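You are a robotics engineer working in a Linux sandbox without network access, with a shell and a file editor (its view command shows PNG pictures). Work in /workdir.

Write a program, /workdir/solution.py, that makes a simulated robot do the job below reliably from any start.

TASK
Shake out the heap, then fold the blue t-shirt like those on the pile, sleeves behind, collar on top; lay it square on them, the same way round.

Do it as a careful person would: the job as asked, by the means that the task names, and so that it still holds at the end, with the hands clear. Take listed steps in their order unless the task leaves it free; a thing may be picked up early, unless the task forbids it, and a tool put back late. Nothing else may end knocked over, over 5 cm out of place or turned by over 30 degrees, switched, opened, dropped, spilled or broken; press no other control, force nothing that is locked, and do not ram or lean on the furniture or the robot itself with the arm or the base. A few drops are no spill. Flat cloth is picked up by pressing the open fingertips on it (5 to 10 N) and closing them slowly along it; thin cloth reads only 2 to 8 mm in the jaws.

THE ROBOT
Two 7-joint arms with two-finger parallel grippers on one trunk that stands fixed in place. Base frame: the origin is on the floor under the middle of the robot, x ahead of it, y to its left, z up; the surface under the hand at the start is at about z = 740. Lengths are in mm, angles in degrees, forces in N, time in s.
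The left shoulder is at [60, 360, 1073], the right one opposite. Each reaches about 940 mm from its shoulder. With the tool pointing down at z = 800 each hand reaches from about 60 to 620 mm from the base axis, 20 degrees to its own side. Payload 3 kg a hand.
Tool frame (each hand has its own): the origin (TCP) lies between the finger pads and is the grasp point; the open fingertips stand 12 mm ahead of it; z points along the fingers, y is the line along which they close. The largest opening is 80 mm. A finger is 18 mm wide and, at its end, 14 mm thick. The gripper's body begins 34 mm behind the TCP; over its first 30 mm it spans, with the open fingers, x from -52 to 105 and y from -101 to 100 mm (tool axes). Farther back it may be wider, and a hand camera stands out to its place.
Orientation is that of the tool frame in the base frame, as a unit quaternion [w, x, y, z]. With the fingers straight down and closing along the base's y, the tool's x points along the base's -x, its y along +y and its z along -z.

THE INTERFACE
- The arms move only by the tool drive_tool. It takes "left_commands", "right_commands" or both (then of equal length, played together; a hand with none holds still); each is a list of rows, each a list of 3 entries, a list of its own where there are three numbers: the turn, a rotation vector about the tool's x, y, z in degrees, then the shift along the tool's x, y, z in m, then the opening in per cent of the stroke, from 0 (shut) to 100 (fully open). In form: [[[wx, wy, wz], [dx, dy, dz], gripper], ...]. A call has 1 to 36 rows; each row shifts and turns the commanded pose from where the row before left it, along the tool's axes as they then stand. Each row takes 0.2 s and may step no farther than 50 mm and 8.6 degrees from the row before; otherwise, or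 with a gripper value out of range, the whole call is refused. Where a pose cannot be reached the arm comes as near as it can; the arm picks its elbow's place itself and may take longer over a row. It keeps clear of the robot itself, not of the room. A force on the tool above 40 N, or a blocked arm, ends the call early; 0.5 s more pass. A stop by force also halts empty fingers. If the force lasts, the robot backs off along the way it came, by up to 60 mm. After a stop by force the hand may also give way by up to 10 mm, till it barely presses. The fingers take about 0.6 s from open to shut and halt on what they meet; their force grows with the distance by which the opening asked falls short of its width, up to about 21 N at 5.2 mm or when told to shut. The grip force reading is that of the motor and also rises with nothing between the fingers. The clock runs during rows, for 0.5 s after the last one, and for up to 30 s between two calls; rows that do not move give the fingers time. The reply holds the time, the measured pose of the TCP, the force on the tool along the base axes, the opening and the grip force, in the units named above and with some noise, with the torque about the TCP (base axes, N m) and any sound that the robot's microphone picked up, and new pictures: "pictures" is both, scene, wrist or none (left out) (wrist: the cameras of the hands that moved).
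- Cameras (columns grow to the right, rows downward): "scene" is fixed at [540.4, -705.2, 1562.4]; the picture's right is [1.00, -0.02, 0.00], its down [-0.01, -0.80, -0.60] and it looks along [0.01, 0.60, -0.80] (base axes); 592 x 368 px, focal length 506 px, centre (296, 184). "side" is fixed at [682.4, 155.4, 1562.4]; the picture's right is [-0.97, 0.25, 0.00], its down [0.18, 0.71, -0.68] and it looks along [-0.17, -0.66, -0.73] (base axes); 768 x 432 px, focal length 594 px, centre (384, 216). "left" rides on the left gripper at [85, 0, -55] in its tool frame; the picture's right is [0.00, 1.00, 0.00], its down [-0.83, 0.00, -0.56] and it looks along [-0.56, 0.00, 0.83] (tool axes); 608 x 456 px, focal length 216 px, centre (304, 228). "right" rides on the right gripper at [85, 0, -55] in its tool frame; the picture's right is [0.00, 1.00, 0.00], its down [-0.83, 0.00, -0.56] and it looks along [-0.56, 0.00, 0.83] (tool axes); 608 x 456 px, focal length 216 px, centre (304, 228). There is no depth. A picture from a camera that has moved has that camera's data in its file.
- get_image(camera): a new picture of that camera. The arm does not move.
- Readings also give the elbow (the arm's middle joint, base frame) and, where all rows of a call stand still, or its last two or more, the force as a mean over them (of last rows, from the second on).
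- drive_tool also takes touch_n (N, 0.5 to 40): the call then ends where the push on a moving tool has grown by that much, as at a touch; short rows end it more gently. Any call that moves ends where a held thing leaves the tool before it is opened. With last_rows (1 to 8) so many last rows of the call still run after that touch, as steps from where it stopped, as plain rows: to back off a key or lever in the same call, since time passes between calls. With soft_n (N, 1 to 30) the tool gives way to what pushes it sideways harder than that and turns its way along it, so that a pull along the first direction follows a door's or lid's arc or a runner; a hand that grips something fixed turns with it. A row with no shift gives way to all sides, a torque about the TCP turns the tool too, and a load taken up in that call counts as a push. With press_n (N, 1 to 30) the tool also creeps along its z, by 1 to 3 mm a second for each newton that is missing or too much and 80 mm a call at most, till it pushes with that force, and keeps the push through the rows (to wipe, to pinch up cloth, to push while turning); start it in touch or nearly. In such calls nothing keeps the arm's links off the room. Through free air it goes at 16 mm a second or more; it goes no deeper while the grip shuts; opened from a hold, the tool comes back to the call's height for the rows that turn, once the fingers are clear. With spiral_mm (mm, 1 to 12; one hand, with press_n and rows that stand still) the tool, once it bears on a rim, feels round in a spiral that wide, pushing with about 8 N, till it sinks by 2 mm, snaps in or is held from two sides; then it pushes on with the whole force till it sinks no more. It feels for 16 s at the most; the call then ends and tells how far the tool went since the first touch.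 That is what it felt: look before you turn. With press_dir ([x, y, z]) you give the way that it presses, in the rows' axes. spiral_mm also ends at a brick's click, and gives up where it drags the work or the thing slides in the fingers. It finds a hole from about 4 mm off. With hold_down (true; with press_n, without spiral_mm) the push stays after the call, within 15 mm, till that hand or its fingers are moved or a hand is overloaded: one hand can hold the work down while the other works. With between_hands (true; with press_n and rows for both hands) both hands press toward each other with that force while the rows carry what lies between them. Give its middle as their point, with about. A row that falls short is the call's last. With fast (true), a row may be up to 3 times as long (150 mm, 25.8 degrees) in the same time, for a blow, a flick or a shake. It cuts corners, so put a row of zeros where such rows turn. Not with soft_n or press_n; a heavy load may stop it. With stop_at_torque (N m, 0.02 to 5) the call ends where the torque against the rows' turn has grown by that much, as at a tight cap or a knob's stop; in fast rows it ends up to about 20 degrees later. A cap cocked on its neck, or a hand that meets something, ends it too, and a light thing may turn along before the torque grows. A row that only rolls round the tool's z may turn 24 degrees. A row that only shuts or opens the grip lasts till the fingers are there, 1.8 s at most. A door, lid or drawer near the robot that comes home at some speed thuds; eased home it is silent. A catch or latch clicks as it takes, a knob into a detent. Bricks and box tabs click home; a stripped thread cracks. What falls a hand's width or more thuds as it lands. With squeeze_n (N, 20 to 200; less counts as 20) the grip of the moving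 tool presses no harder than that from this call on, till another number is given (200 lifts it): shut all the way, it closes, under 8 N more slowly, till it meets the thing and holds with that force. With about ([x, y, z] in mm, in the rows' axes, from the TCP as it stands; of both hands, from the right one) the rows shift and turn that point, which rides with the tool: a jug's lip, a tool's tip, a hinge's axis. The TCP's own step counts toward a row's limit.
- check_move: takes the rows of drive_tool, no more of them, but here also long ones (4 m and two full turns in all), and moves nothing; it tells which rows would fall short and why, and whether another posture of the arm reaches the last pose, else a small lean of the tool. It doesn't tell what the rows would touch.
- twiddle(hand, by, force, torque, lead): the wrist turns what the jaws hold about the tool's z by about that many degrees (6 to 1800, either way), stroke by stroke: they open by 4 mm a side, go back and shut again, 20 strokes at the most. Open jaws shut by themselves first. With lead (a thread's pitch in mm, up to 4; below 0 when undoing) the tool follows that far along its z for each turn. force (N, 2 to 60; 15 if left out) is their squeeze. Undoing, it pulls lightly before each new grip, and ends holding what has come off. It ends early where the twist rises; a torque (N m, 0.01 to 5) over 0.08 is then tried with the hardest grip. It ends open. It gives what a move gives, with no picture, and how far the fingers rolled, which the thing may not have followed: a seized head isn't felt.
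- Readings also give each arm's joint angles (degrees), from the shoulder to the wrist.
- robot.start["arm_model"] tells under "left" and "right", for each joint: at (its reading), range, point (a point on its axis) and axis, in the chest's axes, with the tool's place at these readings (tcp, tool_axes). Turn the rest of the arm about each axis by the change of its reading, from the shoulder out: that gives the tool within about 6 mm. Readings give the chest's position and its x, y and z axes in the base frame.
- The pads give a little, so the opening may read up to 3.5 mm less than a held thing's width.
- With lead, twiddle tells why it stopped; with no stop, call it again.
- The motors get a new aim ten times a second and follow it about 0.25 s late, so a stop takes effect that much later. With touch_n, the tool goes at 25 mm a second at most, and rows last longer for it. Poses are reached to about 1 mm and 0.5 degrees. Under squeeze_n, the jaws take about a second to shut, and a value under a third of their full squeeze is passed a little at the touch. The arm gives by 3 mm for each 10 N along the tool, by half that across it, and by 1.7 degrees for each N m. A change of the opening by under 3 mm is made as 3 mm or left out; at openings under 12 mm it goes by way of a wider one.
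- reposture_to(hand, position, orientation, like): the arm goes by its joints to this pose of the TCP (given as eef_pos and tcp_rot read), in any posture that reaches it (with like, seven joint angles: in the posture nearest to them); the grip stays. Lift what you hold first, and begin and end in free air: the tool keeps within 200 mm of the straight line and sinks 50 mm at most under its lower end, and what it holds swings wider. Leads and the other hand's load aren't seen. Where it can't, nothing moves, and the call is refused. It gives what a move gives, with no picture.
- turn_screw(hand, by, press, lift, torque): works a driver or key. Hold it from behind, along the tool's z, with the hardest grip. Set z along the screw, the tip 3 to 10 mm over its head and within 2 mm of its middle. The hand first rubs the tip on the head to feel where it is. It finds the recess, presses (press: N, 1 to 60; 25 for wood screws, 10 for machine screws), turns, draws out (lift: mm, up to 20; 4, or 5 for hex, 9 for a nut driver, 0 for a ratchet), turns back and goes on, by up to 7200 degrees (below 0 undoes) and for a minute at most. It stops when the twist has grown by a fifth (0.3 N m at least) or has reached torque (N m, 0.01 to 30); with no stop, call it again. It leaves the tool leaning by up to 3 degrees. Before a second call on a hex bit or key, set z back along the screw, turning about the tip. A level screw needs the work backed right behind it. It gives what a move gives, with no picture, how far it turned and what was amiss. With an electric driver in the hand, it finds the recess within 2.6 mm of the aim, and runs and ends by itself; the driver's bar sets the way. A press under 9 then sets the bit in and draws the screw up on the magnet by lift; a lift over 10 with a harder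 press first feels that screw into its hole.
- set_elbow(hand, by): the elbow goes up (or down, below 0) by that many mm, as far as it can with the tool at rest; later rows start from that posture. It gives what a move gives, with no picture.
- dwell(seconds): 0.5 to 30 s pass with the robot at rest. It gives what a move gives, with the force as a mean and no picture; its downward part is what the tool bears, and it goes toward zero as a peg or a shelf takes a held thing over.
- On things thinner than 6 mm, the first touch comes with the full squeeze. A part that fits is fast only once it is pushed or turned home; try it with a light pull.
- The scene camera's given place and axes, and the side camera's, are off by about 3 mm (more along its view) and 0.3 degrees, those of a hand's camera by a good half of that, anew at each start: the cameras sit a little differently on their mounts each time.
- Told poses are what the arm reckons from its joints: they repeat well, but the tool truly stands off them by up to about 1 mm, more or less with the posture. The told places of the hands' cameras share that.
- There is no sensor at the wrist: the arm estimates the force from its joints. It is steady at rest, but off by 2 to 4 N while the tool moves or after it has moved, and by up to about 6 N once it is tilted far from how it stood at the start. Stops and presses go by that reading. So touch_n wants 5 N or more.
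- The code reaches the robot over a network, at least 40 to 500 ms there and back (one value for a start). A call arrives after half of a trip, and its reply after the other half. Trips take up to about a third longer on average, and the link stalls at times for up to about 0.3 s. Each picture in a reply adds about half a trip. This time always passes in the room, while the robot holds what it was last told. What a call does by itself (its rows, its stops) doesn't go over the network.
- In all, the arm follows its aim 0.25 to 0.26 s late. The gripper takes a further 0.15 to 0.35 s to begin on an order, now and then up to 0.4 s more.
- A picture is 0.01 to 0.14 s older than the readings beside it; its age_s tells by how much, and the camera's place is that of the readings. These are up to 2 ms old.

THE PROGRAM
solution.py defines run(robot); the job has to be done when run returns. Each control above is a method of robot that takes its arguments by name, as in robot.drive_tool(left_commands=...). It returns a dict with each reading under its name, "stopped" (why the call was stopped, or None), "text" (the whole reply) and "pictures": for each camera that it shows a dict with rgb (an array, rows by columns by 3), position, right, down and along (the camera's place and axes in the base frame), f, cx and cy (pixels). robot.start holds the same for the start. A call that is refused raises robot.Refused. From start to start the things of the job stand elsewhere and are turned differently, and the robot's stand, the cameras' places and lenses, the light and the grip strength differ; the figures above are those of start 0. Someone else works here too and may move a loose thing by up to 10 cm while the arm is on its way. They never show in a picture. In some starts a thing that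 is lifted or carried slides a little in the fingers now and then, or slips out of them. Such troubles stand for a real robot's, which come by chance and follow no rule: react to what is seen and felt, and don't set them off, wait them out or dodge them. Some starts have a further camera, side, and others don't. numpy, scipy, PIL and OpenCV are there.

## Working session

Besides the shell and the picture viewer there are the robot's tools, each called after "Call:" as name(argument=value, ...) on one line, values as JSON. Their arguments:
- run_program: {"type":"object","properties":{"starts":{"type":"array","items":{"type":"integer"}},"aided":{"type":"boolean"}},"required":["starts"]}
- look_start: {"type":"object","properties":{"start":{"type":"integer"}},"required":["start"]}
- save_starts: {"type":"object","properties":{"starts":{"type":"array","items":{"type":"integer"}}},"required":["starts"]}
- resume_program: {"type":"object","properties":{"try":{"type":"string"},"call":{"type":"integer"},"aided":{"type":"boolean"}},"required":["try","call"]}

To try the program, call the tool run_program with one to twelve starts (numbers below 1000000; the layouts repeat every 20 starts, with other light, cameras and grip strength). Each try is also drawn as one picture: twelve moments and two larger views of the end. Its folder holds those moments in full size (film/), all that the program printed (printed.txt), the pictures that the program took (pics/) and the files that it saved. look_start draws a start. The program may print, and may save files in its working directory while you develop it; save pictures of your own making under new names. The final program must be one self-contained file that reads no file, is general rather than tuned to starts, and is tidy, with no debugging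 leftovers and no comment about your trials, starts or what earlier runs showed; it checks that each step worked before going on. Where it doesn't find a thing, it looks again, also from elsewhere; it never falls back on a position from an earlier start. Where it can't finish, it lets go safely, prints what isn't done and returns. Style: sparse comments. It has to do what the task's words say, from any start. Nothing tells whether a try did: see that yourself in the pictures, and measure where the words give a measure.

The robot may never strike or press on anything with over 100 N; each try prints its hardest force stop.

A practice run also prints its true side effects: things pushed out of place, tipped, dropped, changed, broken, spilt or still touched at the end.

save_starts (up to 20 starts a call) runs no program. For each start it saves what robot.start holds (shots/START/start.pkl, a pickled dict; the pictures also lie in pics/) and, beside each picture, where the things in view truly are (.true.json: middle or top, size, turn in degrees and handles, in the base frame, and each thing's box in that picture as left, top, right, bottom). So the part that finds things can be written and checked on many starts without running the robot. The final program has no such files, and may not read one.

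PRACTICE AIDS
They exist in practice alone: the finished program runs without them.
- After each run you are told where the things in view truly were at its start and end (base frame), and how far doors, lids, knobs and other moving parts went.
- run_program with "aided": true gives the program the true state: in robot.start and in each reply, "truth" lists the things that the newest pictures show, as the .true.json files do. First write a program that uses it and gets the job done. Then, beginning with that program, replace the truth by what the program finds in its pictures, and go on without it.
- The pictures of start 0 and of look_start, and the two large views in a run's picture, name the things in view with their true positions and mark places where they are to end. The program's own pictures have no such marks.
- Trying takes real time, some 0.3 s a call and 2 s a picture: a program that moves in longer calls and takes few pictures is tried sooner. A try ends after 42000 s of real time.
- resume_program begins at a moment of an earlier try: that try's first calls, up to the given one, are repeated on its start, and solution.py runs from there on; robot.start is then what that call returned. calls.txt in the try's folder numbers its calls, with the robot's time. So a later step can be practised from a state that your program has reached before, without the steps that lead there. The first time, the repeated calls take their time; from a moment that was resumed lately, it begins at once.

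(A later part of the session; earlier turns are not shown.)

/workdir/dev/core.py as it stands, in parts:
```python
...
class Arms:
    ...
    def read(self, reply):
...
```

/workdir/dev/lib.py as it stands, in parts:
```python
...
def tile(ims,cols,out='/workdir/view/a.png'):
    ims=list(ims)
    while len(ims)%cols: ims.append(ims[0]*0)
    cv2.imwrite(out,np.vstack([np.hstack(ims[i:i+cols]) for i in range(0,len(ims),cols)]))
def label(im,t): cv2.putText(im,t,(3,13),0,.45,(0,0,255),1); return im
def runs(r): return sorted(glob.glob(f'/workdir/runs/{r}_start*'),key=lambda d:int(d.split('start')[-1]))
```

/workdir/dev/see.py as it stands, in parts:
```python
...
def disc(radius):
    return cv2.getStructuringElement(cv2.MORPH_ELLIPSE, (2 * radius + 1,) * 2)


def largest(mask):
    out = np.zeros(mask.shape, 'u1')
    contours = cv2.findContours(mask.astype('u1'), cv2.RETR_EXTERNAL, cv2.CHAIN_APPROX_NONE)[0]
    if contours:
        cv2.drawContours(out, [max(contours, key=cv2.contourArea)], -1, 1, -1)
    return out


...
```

```bash
cd /workdir; sed -n 1,420p dev/job.py
```

```text
# ---------------------------------------------------------------- the job

HOME = {'left': vec(605, 160, 1080, 0, 0, 0), 'right': vec(400, -300, 1180, 0, 0, 0)}
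LOOKOUTS = ((400, -300), (540, -300), (400, -560), (420, -60))
LOW = TABLE + TIP + 12      # the TCP's height where a corner is let go
INSET = 14.0
TIME_LIMIT = 1500.0         # no new attempt is begun after this


def up(pose, height):
    return pose + vec(0, 0, height, 0, 0, 0)


class Job:
    def __init__(self, robot):
        self.arms = Arms(robot)
        self.cloth = self.pile = self.pictures = self.lane = self.frame = None
        self.tried = []
        self.shaken = False
        self.misses = 0

    # ------------------------------------------------------------ looking

    def go_look(self, poses):
        arms = self.arms
        low = [h for h in HANDS if arms.pose[h][2] < TABLE + 120]
        pictures = arms.plan().through(*([arms.above(low, 80)] if low else []), poses).wait(1).play('wrist')['pictures']
        arms.untwist(HANDS)
        return pictures

    def survey(self, height=4.0):
        self.cloth = None
        for xy in LOOKOUTS:
            pictures = self.go_look({**HOME, 'right': vec(*xy, *HOME['right'][2:])})
            with contextlib.suppress(Mishap):
                self.cloth, self.pictures = Cloth(View(pictures['right'], TABLE + height)), pictures
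                if self.cloth.whole:
                    break
        if self.cloth is None:
            raise Mishap('the shirt is not in view')
        return self.cloth

    def measure_pile(self):
        for xy in (HOME['left'][:2], (500, 40), (480, 260)):
            picture = self.go_look({**HOME, 'left': vec(*xy, *HOME['left'][2:])})['left']
            if pile := find_pile(picture):
                break
        else:
            raise Mishap('the pile is not in view')
        self.pile, basket, half = pile, find_basket(picture, pile), pile.size / 2
        self.arms.raised = lambda xy: np.where((xy > basket).all(-1), BASKET_TOP,
                                               np.where((abs(pile.local(xy)) < half + 15).all(-1), PILE_TOP, TABLE))
        self.lane = min(-190.0, basket[1] - 125, *(pile.at(s * half[0], -half[1])[1] - 205 for s in SIDES))
        log('pile', pile.origin, pile.angle, pile.size, 'basket', basket, 'lane', self.lane)  #dev

    def look_at_pile(self):
        place = np.minimum(self.pile.origin - (20, 0), (HOME['left'][0], 300))
        return View(self.go_look({**HOME, 'left': vec(*place, *HOME['left'][2:])})['left'], PILE_TOP + 10)

    # ------------------------------------------------------------ handling

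    def reaches(self, grips):
        return all(self.arms.best_lean(h, xy, LOW - 8, yaw, level=True)[1] == 0 for h, (xy, yaw) in grips.items())

    def pinch(self, grips, opening, thickness=0.0, leeway=16.0, tilt=(0, 0), least=1.0):
        """Pinches the cloth at {hand: (place, yaw)}, after a last look that it still lies there."""
        arms = self.arms
        z = TABLE + TIP + 7 + thickness
        pictures = arms.plan().jaws(grips, opening).through(arms.all_at(grips, z + 95)).play('wrist')['pictures']
        for h, (xy, _) in grips.items():
            if self.cloth.shift(View(pictures[h], TABLE + 4 + thickness), xy) > leeway:
                raise Missed('the shirt has moved')
        arms.untwist(grips)
        arms.plan().through({h: p + (0, 0, 0, 0, *tilt) for h, p in arms.all_at(grips, z, level=True).items()}).play()
        for _ in range(4):
            before = dict(arms.pose)
            arms.plan().wait(4, grips).play(press_n=8)
            if all(arms.push(h) > 5.5 or before[h][2] - arms.pose[h][2] < 1.5 for h in grips):
                break
        arms.plan().jaws(grips, 0, rows=4).play(mishap=Missed)
        if any(arms.gap(h) < (1.0 if self.misses else least) for h in grips):
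            raise Missed('the jaws caught too little cloth')

    def check_hold(self, hands):
        if any(self.arms.gap(h) < 1.0 for h in hands):
            raise Mishap('the cloth slipped out of the jaws')

    def let_go(self, hands, onward=(0, 0), rise=4.0):
        """Opens the jaws and leaves; going onward first wipes the curl out of the cloth's end."""
        arms, plan = self.arms, self.arms.plan()
        places = {h: (arms.pose[h][:2] + onward, arms.pose[h][3]) for h in hands}
        z = max(arms.pose[h][2] for h in hands)
        if any(onward):
            plan.jaws(hands, 22, rows=3).through({h: up(arms.pose[h], rise) for h in hands}, ease=False)
            plan.jaws(hands, 50 if rise < 5 else 38).through(arms.all_at(places, z + rise), step=25)
        else:
            plan.jaws(hands, 50, rows=4)
        plan.through(arms.all_at(places, z + 110)).play()

    def put_down(self):
        """Lays whatever is still held on the free part of the table."""
        arms = self.arms
        shut = [h for h in HANDS if arms.grip[h] == 0]
        lifted = [h for h in shut if arms.gap(h) >= 1.0 and arms.pose[h][2] > PILE_TOP + 60]
        if lifted:
            hand = lifted[-1]
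            other = HANDS[hand == 'left']
            arms.plan().jaws([other], 50, rows=4).through(arms.above(HANDS, 30), {other: HOME[other]}).play()
            yaw, y = (-90, self.lane + 20) if hand == 'left' else (90, self.lane - 100)
            arms.plan().through({other: HOME[other] + (0, -200 * (hand == 'left'), 0, 0, 0, 0)},
                                *({hand: arms.at(hand, vec(x, y), z, yaw)} for x, z in ((380, 1230), (440, 1000), (600, LOW + 30)))).play()
            shut = [hand]
        if shut:
            self.tried = [arms.pose[h][:2] for h in shut]
            self.let_go(shut)

    def shake(self, hands):
        rest = {h: self.arms.pose[h] for h in hands}
        plan = self.arms.plan()
        for poses in ({h: up(p, 70) for h, p in rest.items()}, rest) * 2:
            plan.through(poses, step=140, ease=False).wait(1)
        plan.play(fast=True)
        self.check_hold(hands)

    def line(self):
        """The middle between the hands, their distance, and the direction from the right to the left one."""
        left, right = (self.arms.pose[h][:2] for h in HANDS)
        return (left + right) / 2, norm(left - right), 90 + wrap(bearing(left - right) - 90)

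    def pair(self, centre, z, span, azimuth=90.0):
        """Poses of both hands, turned along with the line between them."""
        turn = azimuth - self.line()[2]
        return self.arms.all_at({h: (centre + s * span / 2 * heading(azimuth), self.arms.pose[h][3] + turn)
                                 for h, s in zip(HANDS, (1, -1))}, z)

    def hoist(self, centre, z, span, azimuth=90.0):
        """The way up from where the hands are, turning as they rise."""
        start, gap, angle = self.line()
        z0 = self.arms.pose['right'][2]
        return [self.pair(start + (centre - start) * k ** 2, z0 + (z - z0) * k, gap + (span - gap) * k,
                          angle + (azimuth - angle) * k) for k in (.25, .5, .75, 1)]

    @staticmethod
    def two_grips(left, right):
        azimuth = 90 + wrap(bearing(left - right) - 90)
        return {'left': (left, azimuth - 180), 'right': (right, azimuth)}

    def corner_grips(self, corners, inset):
        left, right = sorted(corners, key=lambda p: -p[1])
        return self.two_grips(*(p - inset * self.cloth.corner(p)[1] for p in (left, right)))

    # ------------------------------------------------------------ shaking out

    def open_heap(self, cuffs):
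        """Shakes the shirt out by a corner, drags it out long and takes its far end with the other hand."""
        arms = self.arms
        self.cloth = cloth = Cloth(*self.cloth.views, View(self.pictures['left']))

        def grip(p):
            out = cloth.corner(p)[1]
            return p - 18 * out, wrap(bearing(out), 90)

        tips = cuffs + sorted(cloth.edge[::3], key=lambda p: cloth.corner(p)[0] - norm(p - cloth.centre) / 1000
                              + (p[0] > 700) + .3 * any(norm(p - q) < 60 for q in self.tried))
        tip = next((p for p in tips if self.reaches({'right': grip(p)})), None)
        if tip is None:
            raise Mishap('the shirt is out of reach')
        snap('heap', cloth, dots=[tip])  #dev
        place, yaw = grip(tip)
        self.tried = [tip]
        self.pinch({'right': (place, yaw)}, 36, leeway=25)
        yaw = -90 if heading(yaw) @ (tip - place) > 0 else 90
        arms.plan().through(arms.above(['right'], 120), {'right': vec(410, -70, 1270, yaw, 0, 0)}).play()
        self.shake(['right'])
        self.shaken = True
        arms.plan().wait(2).through({'right': vec(450, -690, LOW + 10, yaw, 0, 0)}).play()
        self.check_hold(['right'])

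        picture = arms.plan().through({'left': vec(420, -150, 1020, -70, 0, 0)}).wait(1).play('wrist')['pictures']['left']
        self.cloth = cloth = Cloth(View(picture, TABLE + 8))
        tip = cloth.edge[np.argmax(norm(cloth.edge - arms.pose['right'][:2]))]
        snap('dragged', cloth, dots=[tip])  #dev
        out = cloth.corner(tip, 50)[1]
        grips = {'left': (tip - 14 * out, np.clip(bearing(out), 45, 135) - 180)}
        if not self.reaches(grips):
            raise Mishap('the shirt did not fall open')
        self.pinch(grips, 35, leeway=25)
        self.lay_wide(self.line()[1] + 10)

    def lay_wide(self, span):
        """Shakes what both hands hold by its far ends and lays it down, away from the robot."""
        y = self.lane + 140 - span / 2
        self.arms.plan().through(*self.hoist(vec(300, y), 1130, span)).play()
        self.shake(HANDS)
        self.arms.plan().wait(2).through(*(self.pair(vec(x, y), z, span)
                                           for x, z in ((330, 1060), (600, 795), (650, LOW)))).play()
        self.tried = [self.arms.pose[h][:2] for h in HANDS]
        self.let_go(HANDS)

    def lay_by_hem(self, grips, inset):
        """Lays the shirt on its front, the collar toward the robot."""
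        arms, span = self.arms, 2 * (HALF[0, 0] - inset)
        self.pinch(grips, 34)
        for _ in range(2):
            arms.plan().through(*self.hoist(vec(235, self.lane), 1210, span)).play()
            self.shake(HANDS)
            pictures = arms.plan().wait(3).through(self.pair(vec(540, self.lane), 890, span)).play('wrist')['pictures']
            if not any(View(pictures[h]).shows_print(vec(420, self.lane)) for h in HANDS):
                break
            self.change_hands(span, inset)
        else:
            raise Mishap('the shirt would not turn over')
        arms.plan().through(*(self.pair(vec(x, self.lane), z, span) for x, z in ((635, 790), (665, LOW)))).play()
        self.let_go(HANDS, (32, 0))

    def change_hands(self, span, inset):
        """Puts the hem down crosswise and takes each corner with the other hand."""
        arms, azimuth = self.arms, -10.0
        end = vec(450, self.lane + 120)
        start = end - 130 * heading(azimuth + 90)
        arms.plan().through(*self.hoist(start, 1180, span, azimuth)).play()
        arms.plan().through(self.pair(start, 880, span, azimuth), self.pair(end, LOW, span, azimuth)).play()
        places = [arms.pose[h][:2] for h in HANDS]
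        self.let_go(HANDS)
        cloth = self.survey()
        frame = Frame(end, azimuth)
        far, near = (cloth.extreme(p, unit(vec(s, 1) @ frame.axes), 60) for p, s in zip(places, (1, -1)))
        snap('crosswise', cloth, dots=[far, near])  #dev
        if far is None or near is None:
            raise Mishap('the hem is not where it was laid')
        self.pinch(self.two_grips(*(p - inset * vec(s, 1) @ frame.axes for p, s in ((near, -1), (far, 1)))), 34)

    def clear_pile(self):
        """Takes the shirt off the pile, if it lies there."""
        arms, view = self.arms, self.look_at_pile()
        places = GRID[(cv2.erode(view.blue.astype('u1'), disc(8)) > 0) & (abs(self.pile.local(GRID)) < self.pile.size / 2).all(-1)]
        if len(places):
            self.cloth = Cloth(view)
            place = places[np.argmin(norm(places - self.pile.at(85 - 30 * self.misses, 0)))]
            self.pinch({'left': (place, -90)}, 30, thickness=PILE_TOP + 8 - TABLE, leeway=math.inf)
            arms.plan().through(arms.above(['left'], 200), {'left': vec(450, 0, 1230, -90, 0, 0)}).play()
            self.shake(['left'])
            self.put_down()

    def spread(self):
        """Works on the shirt till it lies flat on its front, and sets its frame, with the axis toward the hem."""
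        if self.pile:
            self.clear_pile()
        self.measure_pile()
        while self.arms.reply['time'] < TIME_LIMIT:
            cloth = self.survey()
            self.frame = frame = flat_frame(cloth) if self.shaken else None
            if frame and abs(frame.angle) < 15 and norm(frame.origin - (490, self.lane)) < 70 \
                    and not cloth.views[0].shows_print(frame.at(-75, 0)):
                snap('flat', cloth, [[frame.at(-v, u) for u, v in SHAPE]])  #dev
                return
            layout = Layout(cloth)
            hem, cuffs = (layout.hem(), layout.cuffs()) if self.shaken and layout.error < 18 else (None, [])
            log('layout', layout.error, hem is not None, len(cuffs))  #dev
            snap('layout', cloth, [layout.place(SHAPE_EDGE)], hem or cuffs)  #dev
            inset = INSET + 4 * self.misses
            if hem and layout.error < 15 and self.reaches(grips := self.corner_grips(hem, inset * 1.4)):
                self.lay_by_hem(grips, inset)
            elif len(cuffs) == 2 and norm(cuffs[0] - cuffs[1]) > 220 and self.reaches(grips := self.corner_grips(cuffs, inset + 4)):
                self.pinch(grips, 36)
                self.lay_wide(430)
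            else:
                self.open_heap(cuffs)
        raise Mishap('the shirt would not lie flat')

    # ------------------------------------------------------------ folding

    def find_tip(self, near, out, radius):
        cloth = self.survey()
        frame = self.frame = cloth.by_neck(self.frame, self.frame.at(210, 0))
        snap('side', cloth, [[frame.at(a * 210, b * 89) for a, b in ((1, 1), (1, -1), (-1, -1), (-1, 1))]])  #dev
        tip = cloth.extreme(frame.at(*near), unit(out @ frame.axes), radius)
        if tip is None:
            raise Mishap('the shirt no longer lies as it was spread')
        return tip, frame

    def turn_over(self, place, to, wipe, rise):
        arms, yaw = self.arms, self.frame.angle
        self.pinch({'right': (place, yaw)}, 28)
        height = .4 * norm(to - place)
        way = [arms.at('right', place + (to - place) * (1 - math.cos(a)) / 2, LOW + 3 + height * math.sin(a), yaw)
               for a in np.linspace(0, math.pi, 9)[1:]]
        arms.plan().through(*({'right': p} for p in way), step=32).play()
        self.check_hold(['right'])
        self.let_go(['right'], wipe * unit(to - place), rise)

    def fold_hem(self, side):
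        """Turns a hem corner onto the middle of the back; the second one is let go above the first."""
        corner, frame = self.find_tip((215, side * 160), vec(1, side), 65)
        inset = INSET + 4 * self.misses
        u, v = frame.local(corner) - (inset + 2, side * inset)
        travel, wipe, rise = (120, 40, 4) if side > 0 else (126, 25, 14)
        travel += (VAR // 2 % 2) * 8  #dev
        self.turn_over(frame.at(u, v), frame.at(u - 4, v - side * (travel - 8 * self.misses)), wipe, rise)

    def fold_sleeve(self, side):
        """Turns a sleeve across the back, so far that the shirt gets the pile's width."""
        cuff, frame = self.find_tip((-90, side * 230), vec(0, side), 80)
        fill, out = self.cloth.corner(cuff)
        u, v = frame.local(cuff - (17 + 4 * self.misses) * out)
        slack = max(0, (222 if fill < .33 else 200) - side * v) / 2     # cloth that a pleat gives up when pulled
        width = self.pile.size[1] - 8
        half, wipe, rise = width / 2 - 1, 50, 4
        if side < 0:
            p = frame.local(self.cloth.edge)
            half, wipe, rise = np.clip(width - p[abs(p[:, 0] + 40) < 60, 1].max(), half - 6, half + 6), 35, 16
        log('sleeve', side, u, v, slack, half)  #dev
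        self.turn_over(frame.at(u, v), frame.at(u - 12, side * (2 * half - slack) - v), wipe, rise)

    def measure_folded(self, length, height):
        """The box round the folded shirt, and the frame at its far end."""
        box = Box(self.survey(height).edge, self.frame.angle)
        snap('strip' if length > 300 else 'half', self.cloth)  #dev
        log('box', box.origin, box.angle, box.size, box.bulge)  #dev
        if (abs(box.size - (length, self.pile.size[1] - 12)) > (35, 26)).any() or box.bulge > 22:
            raise Mishap('the folds are not neat')
        p = box.local(self.cloth.edge)
        u = np.median(p[(p[:, 0] > 0) & (abs(p[:, 1]) < 55), 0])
        return box, Frame(box.at(u, middle(p, u - 28)), box.angle)

    def end_grips(self, frame, along, span):
        return self.two_grips(frame.at(along, span / 2), frame.at(along, -span / 2))

    def carry(self, frame, span, way, pictures='none', step=32):
        """Moves the pair of hands through (along, height of the TCP) in the frame."""
        poses = (self.arms.all_at(self.end_grips(frame, u, span), z) for u, z in way)
        reply = self.arms.plan().through(*poses, step=step).play(pictures)
        self.check_hold(HANDS)
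        return reply

    def fold_half(self):
        """Lays the hem on the shoulders."""
        strip, hem = self.measure_folded(435, 8)
        inset, span, start = 18 + 6 * self.misses, 114, -strip.size[0] / 2
        self.pinch(self.end_grips(hem, -inset, span), 40, thickness=4, leeway=25, least=2.0)
        way = [(-inset - back, LOW + z) for back, z in ((10, 70), (25, 140), (50, 200))]
        pictures = self.carry(hem, span, way, 'wrist')['pictures']
        shoulders = (abs(strip.local(GRID) - (start + 90, 0)) < (110, 130)).all(-1)
        p = strip.local(Cloth(*(View(pictures[h]).within(shoulders) for h in HANDS)).edge)
        neck = min(p[:, 0].min(), start + 100)      # lifting the hem draws the shoulders along
        log('neck', neck, middle(p, neck + 60), start)  #dev
        goal = Frame(strip.at(neck + 44 + inset, np.clip(middle(p, neck + 60), -15, 15)), strip.angle)
        self.carry(goal, span, [(u, LOW + z) for u, z in ((178, 184), (102, 136), (38, 72), (0, 12))])
        self.let_go(HANDS, -35 * strip.axes[0])

    def stack(self):
        """Takes the folded shirt by its fold and lays it on the pile, its underside up."""
        pack, fold = self.measure_folded(228, 14)
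        pile = self.pile = find_pile(self.pictures['left']) or self.pile
        inset, span = 14 + 5 * self.misses, 128
        hang, top, goal = pack.size[0] - inset, PILE_TOP + TIP, inset + 8 - pack.size[0] / 2
        tilt = 5 + 4 * (VAR // 4 % 2)  #dev
        self.pinch(self.end_grips(fold, -inset, span), 42, thickness=8, leeway=25, tilt=-tilt * pack.axes[0], least=4.0)
        self.carry(fold, span, [(-inset - back, LOW + z) for back, z in ((10, 70), (45, 160), (70, hang + 80))])
        seen = find_pile(self.carry(pile, span, [(0, top + hang + 45)], 'wrist')['pictures']['left'], pile)
        log('pile again', seen and pile.local(seen.origin), seen and seen.angle - pile.angle, seen and seen.size)  #dev
        if seen and (norm(seen.origin - pile.origin) > 12 or abs(seen.angle - pile.angle) > 6):
            pile = self.pile = seen
        self.carry(pile, span, [(goal + hang + 20, top + hang + 25)])
        way = ((hang + 10, hang - 5), (hang - 38, hang - 35), (90, 100), (30, 42), (0, 18))
        self.carry(pile, span, [(goal + u, top + z) for u, z in way], step=25)
        if VAR % 2:  #dev
            arms = self.arms  #dev
            back = lambda d, z: {h: arms.pose[h] + vec(*(-d * pile.axes[0]), z, 0, 0, 0) for h in HANDS}  #dev
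            arms.plan().jaws(HANDS, 26, rows=1).through(back(9, 2), step=4, ease=False).wait(2).through(back(16, 35), back(16, 110), step=25).play()  #dev
            return  #dev
        self.let_go(HANDS, -24 * pile.axes[0], 10)

    def inspect(self):
        view, pile = self.look_at_pile(), self.pile
        cloth = Cloth(view)
        p = pile.local(cloth.edge)
        beyond = np.array([p.max(0), -p.min(0)]) - pile.size / 2
        box = Box(cloth.edge, pile.angle)
        motif = pile.local(GRID[view.yellow & (cv2.erode(cloth.mask, disc(4)) > 0)])
        bare = view.red & (abs(pile.local(GRID)) > pile.size / 2 + 12).any(-1) & (norm(GRID - pile.origin) < 200)
        snap('end', cloth, [[pile.at(*(pile.size / 2 * c)) for c in ((1, 1), (1, -1), (-1, -1), (-1, 1))]])  #dev
        log('end', beyond, 'box', box.angle - pile.angle, box.size, box.bulge, 'ptp', np.ptp(Box.sides(p)[1], axis=0), len(motif), motif.mean(0), bare.sum())  #dev
        if P.get('once'): return  #dev
        if len(motif) < 100 or motif[:, 0].mean() > 0:
            raise Mishap('the collar is not on top')
        if beyond.max() > 18 or beyond.min() < -22 or abs(beyond.sum(0)).max() > 25 or box.bulge > 15:
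            raise Mishap('the shirt does not lie square on the pile')


def run(robot):
    job = Job(robot)
    steps = [job.spread, *(partial(fold, side) for side in (1, -1) for fold in (job.fold_hem, job.fold_sleeve)),
             job.fold_half, job.stack, job.inspect]
    done, trouble = 0, None
    done = P.get('first', lambda job: 0)(job)  #dev
    for _ in range(80):
        try:
            job.put_down()
            if done == len(steps):
                return
            if done == 0 and job.arms.reply['time'] > TIME_LIMIT:
                break
            steps[done]()
            done, job.misses = done + 1, 0
        except (Mishap, robot.Refused, ValueError) as mishap:
            log('MISHAP', type(mishap).__name__, mishap)  #dev
            if isinstance(mishap, ValueError): log(traceback.format_exc())  #dev
            if done and not isinstance(mishap, Missed) and P.get('once'): return  #dev
            trouble = mishap
            done, job.misses = (done, job.misses + 1) if isinstance(mishap, Missed) and job.misses < 2 else (0, 0)
    with contextlib.suppress(Mishap, robot.Refused):
        job.arms.plan().jaws(HANDS, 50, rows=4).play()
        job.go_look(HOME)
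    print(f'Not done: the shirt is not folded neatly on the pile ({trouble}).')
```

```bash
cd /workdir; sed -n '421,$p' dev/job.py
```

```text
(no output)
```

```bash
cd /workdir; cat dev/lib.py dev/fake.py dev/t_turn.py dev/snaps.py dev/brief.py; grep -h '^end' runs/014_*/log.txt; ls runs | tail -15; ls runs/014_start739 runs/014_start739/pics | head -120
```

```text
exec(''.join(open(f'/workdir/dev/{n}.py').read() for n in ('core','see','devlib')))
import glob,sys
def crop(im,x0,x1,y0,y1,sc=1):
    a,b=to_px(vec(x1,y1)).astype(int),to_px(vec(x0,y0)).astype(int)
    return cv2.resize(im[a[1]:b[1],a[0]:b[0]],None,fx=sc,fy=sc,interpolation=cv2.INTER_CUBIC if sc>1 else cv2.INTER_AREA)
def tile(ims,cols,out='/workdir/view/a.png'):
    ims=list(ims)
    while len(ims)%cols: ims.append(ims[0]*0)
    cv2.imwrite(out,np.vstack([np.hstack(ims[i:i+cols]) for i in range(0,len(ims),cols)]))
def label(im,t): cv2.putText(im,t,(3,13),0,.45,(0,0,255),1); return im
def runs(r): return sorted(glob.glob(f'/workdir/runs/{r}_start*'),key=lambda d:int(d.split('start')[-1]))
"""A stand-in robot with no physics: renders scripted shirt outlines; catches crashes, refused rows and poses out of reach."""
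import sys,json,pickle,copy,os
exec(open('/workdir/dev/core.py').read()+open('/workdir/dev/see.py').read()+open('/workdir/dev/kin.py').read())
def rect(c,a,l,w): f=Frame(vec(*c),a); return np.array([f.at(i*l/2,j*w/2) for i,j in ((1,1),(1,-1),(-1,-1),(-1,1))])
def shirt(c,a,cut=999): p=SHAPE.copy(); p[:,1]=np.minimum(p[:,1],cut); return turned(p,np.radians(a-90))+c
class Fake:
    class Refused(Exception): pass
    def __init__(s,i):
        s.start=pickle.load(open(f'/workdir/shots/{i}/start.pkl','rb')); s.st=copy.deepcopy(s.start); s.q={h:s.start[h+'_joint angles'] for h in HANDS}
        t=[x for x in json.load(open(f'/workdir/shots/{i}/pics/000_left.true.json'))['things'] if 'pink' in x['name']][0]
        s.pile=(t['centre'][:2],t['yaw']+90); s.n=0; s.grip={h:100 for h in HANDS}; s.clock=0
    def scene(s):
        import __main__
        y=J and J[0].lane or -230
        flat=shirt((490,y),180)
        st=[(rect((650,-250),30,180,160),0),(np.array([(450,-690),(520,-400),(450,-215),(380,-400)]),0),(shirt((590,y-65),0,100),0),(flat,1),
            (rect((450,y+120-86),80,200,320),0),(flat,0),(flat,0),(flat,0),(flat,0),(rect((490,y),0,420,180),0),(rect((470,y),0,220,190),0),(rect(*s.pile,220,190),2)]
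        if s.n==2 and s.grip['left']==0: s.n=3
        if s.n==4 and s.grip['left']==0: return st[5]
        return st[min(s.n,len(st)-1)]
    def picture(s,h):
        p=np.array(s.st[h+'_eef_pos']); q=s.st[h+'_tcp_rot']; r=Rot.from_quat(q[1:]+q[:1])
        c=dict(position=p+r.apply([85,0,-55]),right=r.apply([0,1,0]),down=r.apply([-.829,0,-.559]),along=r.apply([-.559,0,.829]),f=216,cx=304,cy=228)
        u,v=np.meshgrid(np.arange(608)+.5,np.arange(456)+.5)
        d=c['along']+((u-304)/216)[...,None]*c['right']+((v-228)/216)[...,None]*c['down']
        im=np.full((456,608,3),190,'u1')
        def draw(poly,z,col):
            g=c['position']+d*((z-c['position'][2])/np.minimum(d[...,2],-.01))[...,None]
            m=cv2.fillPoly(np.zeros(MAP_SIZE,'u1'),[to_px(poly).round().astype('i4')],1)
            im[sample(m,np.clip(to_px(g[...,:2]),-5,2000))>0]=col
        draw(rect(*s.pile,215,175),778,(220,120,130)); draw(rect(Frame(vec(*s.pile[0]),s.pile[1]).at(70,0),s.pile[1],14,110),778,(170,90,100))
        poly,motif=s.scene(); draw(poly,744 if s.n<11 else 792,(60,90,150))
        if motif: draw(rect(poly.mean(0)-(50*(motif-1),0),0,40,40),744,(240,190,60))
        c['rgb']=im; return c
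    def reposture_to(s,**k): return copy.deepcopy(s.st)
    def dwell(s,seconds): return copy.deepcopy(s.st)
    def drive_tool(s,pictures='none',fast=False,**kw):
        opened=False
        for h in HANDS:
            rows=kw.get(h+'_commands')
            if not rows: continue
            assert len(rows)<=36; json.dumps(rows)
            p=np.array(s.st[h+'_eef_pos']); q=s.st[h+'_tcp_rot']; r=Rot.from_quat(q[1:]+q[:1]); bad=[]
            for w,d,g in rows:
                k=3 if fast else 1
                assert np.linalg.norm(d)<=.05*k and np.linalg.norm(w)<=8.6*k and 0<=g<=100,(w,d,g)
                p=p+r.apply(d)*1000; r=r*Rot.from_rotvec(w,degrees=True)
                s.q[h],e,a=ik(h,p,r,s.q[h])
                if e>3 or a>2: s.q[h],e,a=ik(h,p,r)
                if e>3 or a>2: bad.append((round(e),round(a),p.round().tolist(),s.q[h].round().tolist()))
                if g>0 and s.grip[h]==0: opened=True
                s.grip[h]=g
            if bad: print('   UNREACHED',s.n,h,len(bad),max(bad))
            x=r.as_quat().tolist(); s.st[h+'_eef_pos']=p.tolist(); s.st[h+'_tcp_rot']=x[3:]+x[:3]; s.st[h+'_finger_gap']=max(6,g*.8)
        if opened or s.n==0 and s.st['right_eef_pos'][1]<-650: s.n+=1
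        s.clock+=len(rows or kw['left_commands'])*.2+.7; s.st['time']=s.clock
        s.st['pictures']={h:s.picture(h) for h in HANDS if h+'_commands' in kw} if pictures!='none' else {}
        return copy.deepcopy(s.st)
J=[]
if __name__=='__main__':
    os.system('rm -rf /tmp/fake'); os.makedirs('/tmp/fake',exist_ok=True); os.chdir('/tmp/fake'); os.environ['NO']=sys.argv[1]
    g={}; exec(open('/workdir/solution.py').read(),g); g['LIMIT']=999
    init=g['Job'].__init__
    def wrapped(self,r): init(self,r); J.append(self)
    g['Job'].__init__=wrapped
    f=Fake(int(sys.argv[1])%20); g['run'](f); print('time',f.clock,'state',f.n)
exec(open('/workdir/dev/lib.py').read())
import re
def col(im,c): return GRID[(im==c).all(-1)]
ims=[]
for d in [d for r in sys.argv[1:] for d in runs(r)]:
    try: h=sorted(glob.glob(d+'/m*half.png'))[-1]; e=sorted(glob.glob(d+'/m*end.png'))[-1]
    except IndexError: continue
    B=[re.match(r'box (\[.*?\]) (\S+) (\[.*?\])',l) for l in open(d+'/log.txt') if l.startswith('box')]
    strip=float([b for b in B if eval(b[3])[0]>300][-1][2]); b=B[-1]; F=Frame(vec(*eval(b[1])),float(b[2])); L=eval(b[3])[0]
    im=cv2.imread(h); p=F.local(col(im,(0,0,255)))
    q=p[(p[:,0]>0)&(abs(p[:,1])<62)]; fold=F.angle-math.degrees(np.polyfit(q[:,1],q[:,0],1)[0])
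    T=[eval(l.strip()[9:]) for l in open(d+'/log.txt').read().split(b[0])[0].split('\n') if 'truth' in l]
    neck=F.local(vec(*T[-1][1][:2])); u=np.median(q[:,0]); mid=middle(p,u-28)
    ie=cv2.imread(e); g=col(ie,(0,255,0)); (c,sz,a)=cv2.minAreaRect(g.astype('f4')); a=wrap(a+(90 if sz[0]<sz[1] else 0),90); G=Frame(vec(*c),a)
    E=col(ie,(0,0,255)); pe=G.local(E); box=Box(E,a)
    TE=[eval(l.strip()[9:]) for l in open(d+'/log.txt').read().split('\nend')[0].split('\n') if 'truth' in l]
    ne=G.local(vec(*TE[-1][1][:2]))
    print(d[-3:],'strip %.1f box %.1f fold %.1f | neck-mid %.0f sh-mid %.0f | end angle %.1f near-mid %.0f far-mid %.0f neck %.0f'%(strip,F.angle,fold,neck[1]-mid,middle(p,-L/2+50)-mid,box.angle-a,middle(pe,-80),middle(pe,60),ne[1]))
    for s in SIDES: cv2.circle(im,tuple(to_px(F.at(u-14,mid+s*64)).round().astype(int).tolist()),3,(0,255,255),-1)
    ims.append(label(crop(im,310,600,-360,-70,1.7),d[-3:]))
tile(ims,6)
"""snaps.py RUN [starts] [-k pattern] : one row per start with its m*.png"""
exec(open('/workdir/dev/lib.py').read())
a=sys.argv[1:]; pat=''; sc=.5; box=(200,780,-620,120); cols=0
if '-k' in a: i=a.index('-k'); pat=a[i+1]; del a[i:i+2]
if '-s' in a: i=a.index('-s'); sc=float(a[i+1]); del a[i:i+2]
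if '-c' in a: i=a.index('-c'); cols=int(a[i+1]); del a[i:i+2]
if '-b' in a: i=a.index('-b'); box=eval(a[i+1]); del a[i:i+2]
import re
rows=[]
for d in runs(a[0]):
    n=d.split('start')[-1]
    if a[1:] and n not in a[1:]: continue
    rows.append([label(crop(cv2.imread(f),*box,sc),n+' '+os.path.basename(f)[1:-4]) for f in sorted(glob.glob(d+'/m*.png')) if re.search(pat,os.path.basename(f))])
rows=[r for r in rows if r]
if cols: tile([i for r in rows for i in r],cols)
else:
    n=max(map(len,rows)); tile([i for r in rows for i in r+[r[0]*0]*(n-len(r))],n)
import sys,glob,re
a=sys.argv[1:]
for d in sorted(glob.glob(f'/workdir/runs/{a[0]}_start*'),key=lambda d:int(re.findall(r'start(\d+)',d)[0])):
    n=d.split('start')[-1]
    if a[1:] and n not in a[1:]: continue
    out=[];t=0;c=0
    for l in open(d+'/log.txt'):
        l=l.strip()
        m=re.match(r'#(\d+) \[([\d.]+)',l)
        if m: c,t=int(m[1]),float(m[2]); continue
        if l.startswith(('#','shift','flat','pile')) or l=='print 0.0': continue
        if l.startswith('TEXT'):
            l=re.sub(r'"(left|right) joints allow[^"]*"(, )?','',l)
            if len(l)<10: continue
            l=l[:130]
        out.append(f'[{t:.0f}#{c}] {l[:130]}')
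    print(n,'V%d'%(int(n.split('_')[0])//20%12),' | '.join(out)); print()
end [[-2.7, 17.3], [12.0, -2.2]] box 7.8 [235.3, 185.9] 9.9 ptp [19.3, 18.2] 532 [-52.2, 19.0] 0
end [[-7.6, -1.0], [10.8, -4.0]] box -2.8 [226.5, 174.2] 3.3 ptp [8.0, 7.6] 544 [-51.2, 23.7] 0
end [[2.7, 1.7], [12.6, -0.3]] box 4.4 [241.7, 182.1] 5.4 ptp [16.0, 7.7] 539 [-55.5, 11.4] 0
end [[-2.3, 3.3], [-4.3, -1.7]] box -0.1 [223.3, 183.7] 2.0 ptp [9.2, 6.7] 477 [-59.6, 17.5] 0
end [[-9.1, -5.1], [14.6, 8.8]] box -4.6 [237.8, 180.7] 5.4 ptp [18.2, 12.7] 488 [-56.6, 13.0] 0
end [[-4.5, 3.4], [5.4, 4.0]] box 1.7 [229.4, 186.8] 4.3 ptp [10.3, 3.3] 521 [-57.1, 17.0] 0
end [[-7.5, 7.4], [0.5, 4.2]] box 4.5 [222.2, 186.7] 9.4 ptp [9.0, 20.6] 552 [-65.6, 27.0] 0
end [[-14.0, 5.2], [7.1, -9.1]] box 1.8 [223.0, 173.1] 3.7 ptp [12.4, 9.5] 515 [-54.6, 30.0] 0
end [[-0.7, 3.7], [4.1, 4.3]] box 2.1 [232.5, 192.3] 2.2 ptp [11.5, 3.6] 323 [-51.1, 27.1] 0
end [[2.6, 4.1], [5.8, 8.0]] box 2.4 [237.4, 192.0] 6.7 ptp [13.3, 4.4] 480 [-50.0, 17.1] 0
end [[1.2, -4.1], [4.8, -4.6]] box 0.6 [234.6, 175.9] 2.8 ptp [6.3, 1.8] 573 [-47.1, 12.2] 0
end [[-8.7, 4.2], [13.6, 5.4]] box -1.4 [230.2, 188.9] 4.0 ptp [5.8, 9.3] 497 [-47.0, 11.8] 0
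013_start671
013_start693
013_start704
014_start739
014_start745
014_start762
014_start794
014_start801
014_start827
014_start852
014_start860
014_start896
014_start910
014_start929
014_start958
runs/014_start739:
calls.txt
film
film.png
log.txt
m01_layout.png
m02_heap.png
m03_dragged.png
m04_layout.png
m05_crosswise.png
m06_flat.png
m07_side.png
m08_side.png
m09_side.png
m10_side.png
m11_strip.png
m12_half.png
m13_end.png
pics
printed.txt
solution.py

runs/014_start739/pics:
000_left.json
000_left.png
000_right.json
000_right.png
000_scene.json
000_scene.png
000_side.json
000_side.png
001_left.json
001_left.png
001_right.json
001_right.png
002_left.json
002_left.png
002_right.json
002_right.png
003_right.json
003_right.png
014_left.json
014_left.png
015_left.json
015_left.png
028_left.json
028_left.png
028_right.json
028_right.png
030_left.json
030_left.png
030_right.json
030_right.png
040_left.json
040_left.png
040_right.json
040_right.png
046_left.json
046_left.png
046_right.json
046_right.png
048_left.json
048_left.png
048_right.json
048_right.png
058_left.json
058_left.png
058_right.json
058_right.png
063_left.json
063_left.png
063_right.json
063_right.png
064_left.json
064_left.png
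064_right.json
064_right.png
065_right.json
065_right.png
074_left.json
074_left.png
074_right.json
074_right.png
075_right.json
075_right.png
084_left.json
084_left.png
084_right.json
084_right.png
086_right.json
086_right.png
094_left.json
094_left.png
094_right.json
094_right.png
095_right.json
095_right.png
104_left.json
104_left.png
104_right.json
104_right.png
106_left.json
106_left.png
106_right.json
106_right.png
112_left.json
112_left.png
112_right.json
112_right.png
115_left.json
115_left.png
115_right.json
115_right.png
117_left.json
117_left.png
117_right.json
117_right.png
124_left.json
124_left.png
124_right.json
```

```bash
cd /workdir; python3 dev/snaps.py 014 -k end -s 2.2 -c 4 -b '(440,770,-40,320)'; for d in runs/014_*; do echo $d; grep 'truth' $d/log.txt | tail -1; grep '^pile' $d/log.txt; done; cat runs/014_start739/printed.txt | head -30
```

```text
runs/014_start739
  #   truth [[[664, 281, 788], [650, 164, 783], [604, 176, 803], [600, 251, 798]], [709, 212, 783], 826]
pile [611.2, 213.6] -9.6 [228.9, 187.6] basket [778.0, 23.0] lane -190.0
pile again [4.9, 1.9] -0.6 [227.8, 185.6]
runs/014_start745
  #   truth [[[670, 153, 794], [654, 76, 796], [638, 85, 799], [597, 86, 813]], [695, 106, 783], 823]
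pile [600.2, 92.8] 9.9 [227.1, 187.6] basket [768.0, -91.0] lane -224.2
pile again [1.5, -2.3] -0.4 [227.7, 185.9]
runs/014_start762
  #   truth [[[639, 147, 786], [636, 80, 783], [570, 126, 803], [607, 67, 807]], [691, 120, 783], 824]
pile [587.2, 100.8] 7.9 [229.1, 189.5] basket [758.0, -75.0] lane -213.9
pile again None None None
runs/014_start794
  #   truth [[[711, 118, 791], [686, 88, 786], [595, 145, 796], [625, 77, 805]], [729, 98, 783], 819]
pile [625.4, 113.5] -8.1 [229.8, 187.5] basket [778.0, -87.0] lane -212.0
pile again [1.1, 2.0] -0.4 [228.4, 184.3]
runs/014_start801
  #   truth [[[668, 141, 786], [653, 60, 790], [618, 116, 795], [650, 106, 789]], [712, 85, 783], 823]
pile [614.8, 89.3] 3.1 [228.0, 187.2] basket [778.0, -71.0] lane -215.3
pile again [0.8, 2.4] -1.5 [228.6, 185.1]
runs/014_start827
  #   truth [[[637, 195, 790], [627, 144, 792], [575, 193, 796], [597, 165, 810]], [692, 189, 783], 822]
pile [592.4, 185.0] 6.0 [230.4, 187.6] basket [762.0, -21.0] lane -190.0
pile again [1.5, -5.3] -0.2 [228.5, 187.4]
runs/014_start852
  #   truth [[[671, 224, 800], [656, 142, 791], [602, 198, 800], [567, 150, 807]], [688, 193, 784], 823]
pile [590.3, 176.7] -3.4 [230.3, 188.4] basket [762.0, 21.0] lane -190.0
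pile again None None None
runs/014_start860
  #   truth [[[663, 157, 796], [652, 72, 794], [590, 142, 789], [615, 55, 807]], [695, 94, 783], 830]
pile [600.7, 99.8] -8.6 [230.4, 188.1] basket [762.0, -73.0] lane -215.5
pile again [5.3, 1.7] -1.4 [227.9, 184.8]
runs/014_start896
  #   truth [[[633, 189, 790], [656, 114, 796], [591, 122, 797], [623, 95, 812]], [679, 174, 783], 821]
pile [596.0, 107.9] 30.8 [226.2, 188.1] basket [760.0, -77.0] lane -235.8
pile again None None None
runs/014_start910
  #   truth [[[659, 202, 788], [662, 126, 783], [601, 174, 795], [623, 136, 806]], [717, 192, 783], 823]
pile [614.1, 169.7] 9.7 [230.5, 189.2] basket [776.0, -1.0] lane -190.0
pile again [0.5, -3.1] -0.9 [229.2, 186.9]
runs/014_start929
  #   truth [[[684, 174, 790], [677, 96, 785], [628, 138, 786], [640, 78, 811]], [716, 156, 783], 821]
pile [619.6, 134.5] 12.1 [228.9, 188.7] basket [778.0, -59.0] lane -190.0
pile again [-0.2, -4.7] -0.1 [229.7, 189.4]
runs/014_start958
  #   truth [[[658, 141, 787], [647, 44, 787], [653, 109, 793], [644, 65, 803]], [719, 95, 783], 823]
pile [620.1, 100.7] 4.0 [226.9, 185.1] basket [776.0, -79.0] lane -204.5
pile again [4.5, 1.5] 0.2 [227.4, 184.3]
```

View /workdir/view/a.png

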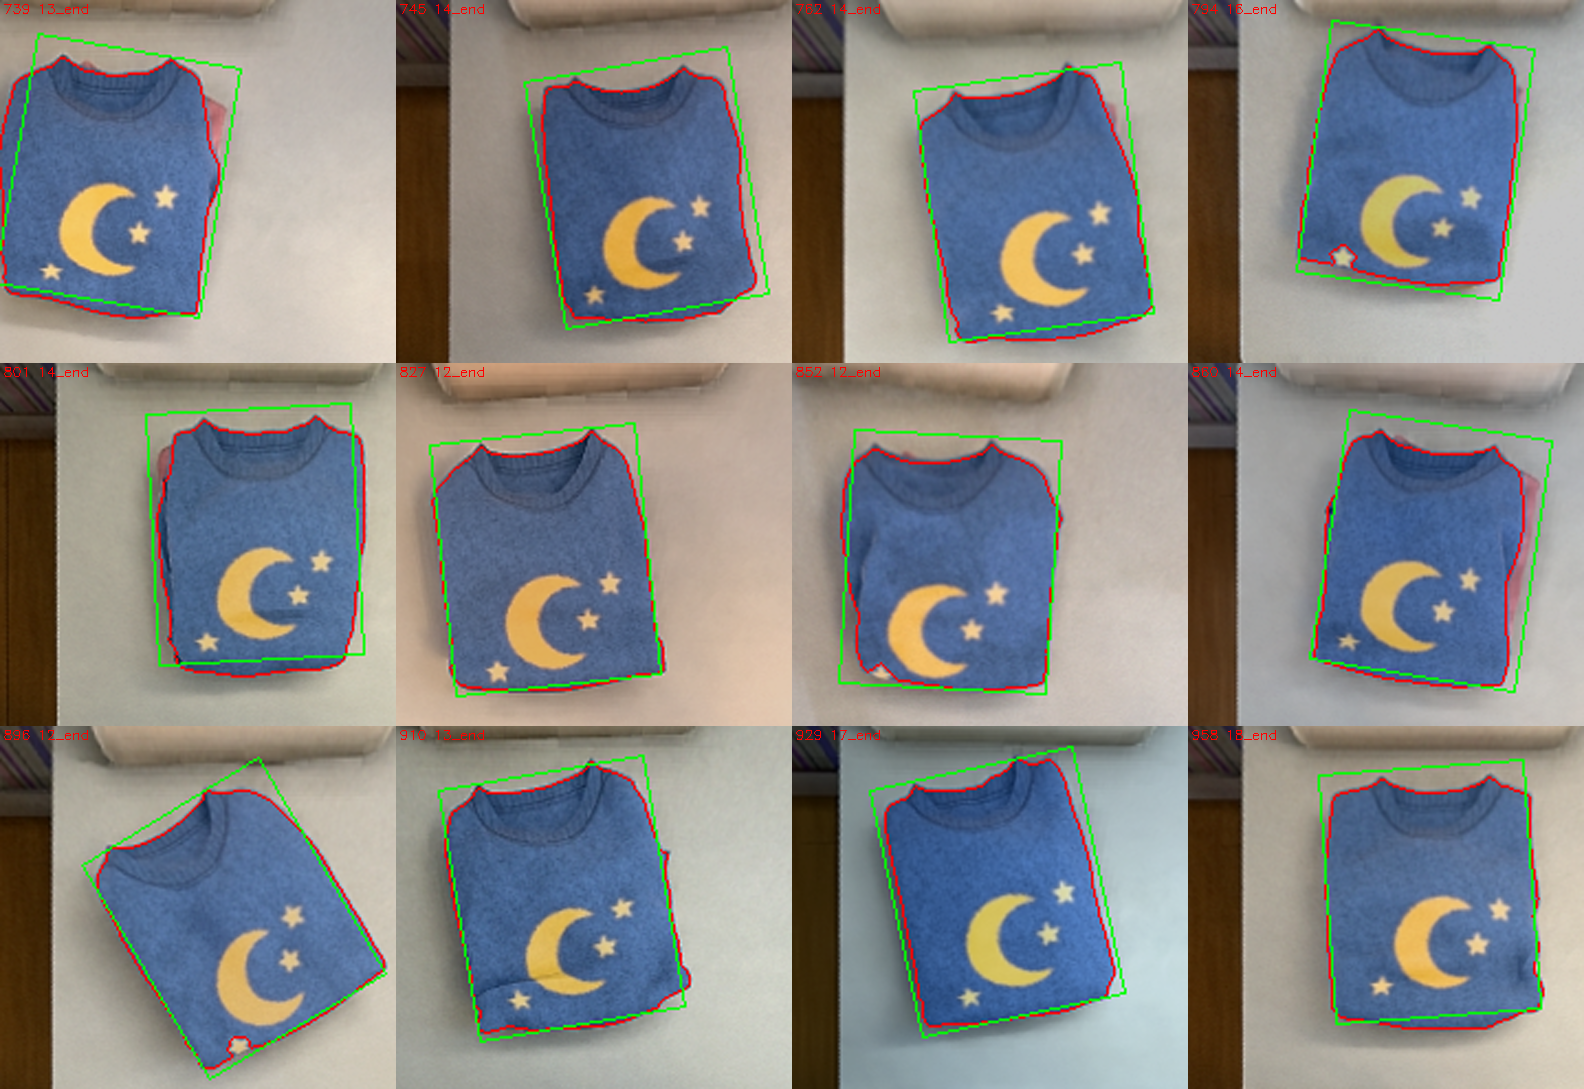

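```bash
cd /workdir; ls runs/014_start860/film; python3 - <<'E'
import json
t=json.load(open('/workdir/shots/0/pics/000_scene.true.json'))
print(json.dumps(t)[:2500])
E
cat dev/endsheet.py
```

```text
00_0s.png
01_25s.png
02_45s.png
03_67s.png
04_91s.png
05_111s.png
06_134s.png
07_161s.png
08_194s.png
09_232s.png
10_281s.png
11_327s.png
{"time_s": 0.0, "things": [{"name": "blue t-shirt", "centre": [653.0, -291.0, 772.0], "corners": [[701.0, -408.0, 748.0], [751.0, -335.0, 742.0], [582.0, -191.0, 744.0], [552.0, -240.0, 744.0]], "top_z": 851.0, "own_corners": [[574.0, -295.0, 741.0], [646.0, -286.0, 741.0], [702.0, -389.0, 741.0], [598.0, -214.0, 741.0]], "lies_open": 0.2, "neck": [737.0, -313.0, 745.0], "box": [296, 221, 414, 338]}, {"name": "folded pink t-shirt", "centre": [602.0, 95.0, 771.0], "size": [189.0, 229.0, 21.0], "yaw": -100.0, "tilt": 0, "foot_top_z": [761.0, 782.0], "box": [262, 80, 367, 149]}, {"name": "folded yellow t-shirt", "centre": [604.0, 89.0, 750.0], "size": [189.0, 229.0, 21.0], "yaw": -101.0, "tilt": 0, "foot_top_z": [738.0, 762.0], "box": [261, 106, 365, 156]}, {"name": "washing basket", "centre": [883.0, 101.0, 770.0], "size": [300.0, 216.0, 60.0], "yaw": -95.0, "tilt": 0, "foot_top_z": [740.0, 800.0], "box": [389, 53, 505, 170]}]}
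"""endsheet.py RUN... : half snap, scene pictures of the carry, last wrist picture"""
exec(open('/workdir/dev/lib.py').read())
rows=[]
for d in [d for r in sys.argv[1:] for d in (runs(r) if len(r)==3 else ['/workdir/runs/'+r])]:
    row=[]
    for f in sorted(glob.glob(d+'/m*half.png'))[-1:]: row.append(label(crop(cv2.imread(f),330,660,-380,-50,1.6),d[-8:]))
    for f in sorted(glob.glob(d+'/pics/*scene.png'))[-4:]: row.append(cv2.resize(cv2.imread(f)[0:220,230:410],None,fx=1.2,fy=1.2,interpolation=cv2.INTER_CUBIC))
    for f in sorted(glob.glob(d+'/m*end.png'))[-1:]: row.append(crop(cv2.imread(f),440,770,-60,290,1.6))
    rows.append(np.hstack([np.pad(i,((0,266-i.shape[0]),(0,0),(0,0))) for i in row]))
w=max(r.shape[1] for r in rows)
cv2.imwrite('/workdir/view/a.png',np.vstack([np.pad(r,((0,0),(0,w-r.shape[1]),(0,0))) for r in rows]))
```

View /workdir/runs/014_start860/film.png

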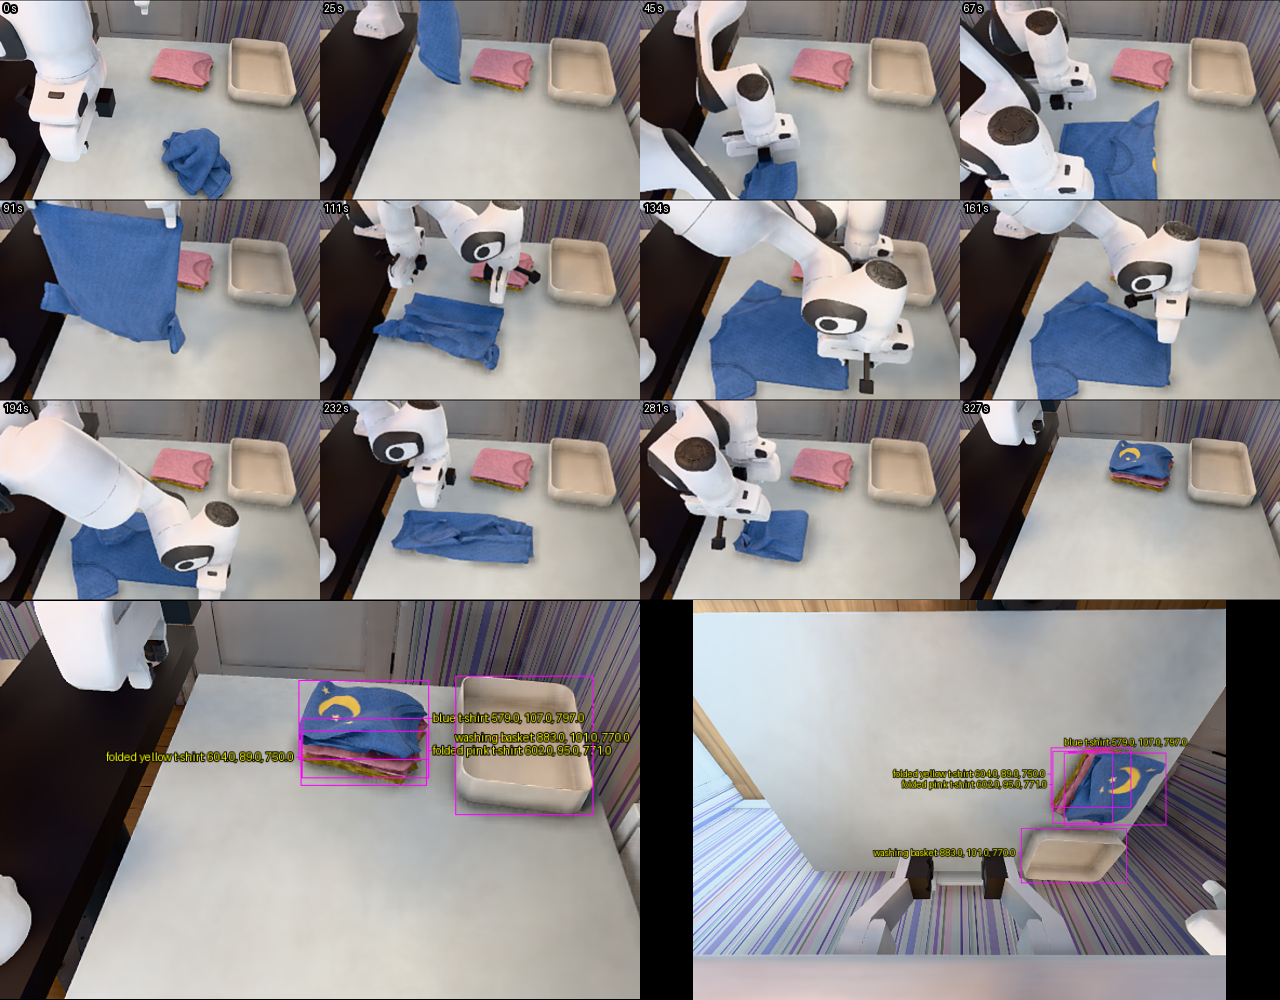

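```bash
cd /workdir; cat > dev/ends.py <<'E'
"""ends.py RUN : last film frame around the pile"""
exec(open('/workdir/dev/lib.py').read())
ims=[]
for d in [d for r in sys.argv[1:] for d in runs(r)]:
    im=cv2.imread(sorted(glob.glob(d+'/film/*.png'))[-1]); f=im.astype('f4')
    m=largest(cv2.morphologyEx(((f[...,0]>1.45*f[...,2]+5)).astype('u1'),cv2.MORPH_OPEN,disc(2)))
    y,x=np.argwhere(m).mean(0).astype(int) if m.any() else (100,300)
    im=np.pad(im,((100,100),(100,100),(0,0)))
    ims.append(label(cv2.resize(im[y+100-55:y+100+75,x+100-80:x+100+80],None,fx=2.5,fy=2.5,interpolation=cv2.INTER_CUBIC),d.split('start')[-1]))
tile(ims,4)
E
python3 dev/ends.py 014
```

```text
(no output)
```

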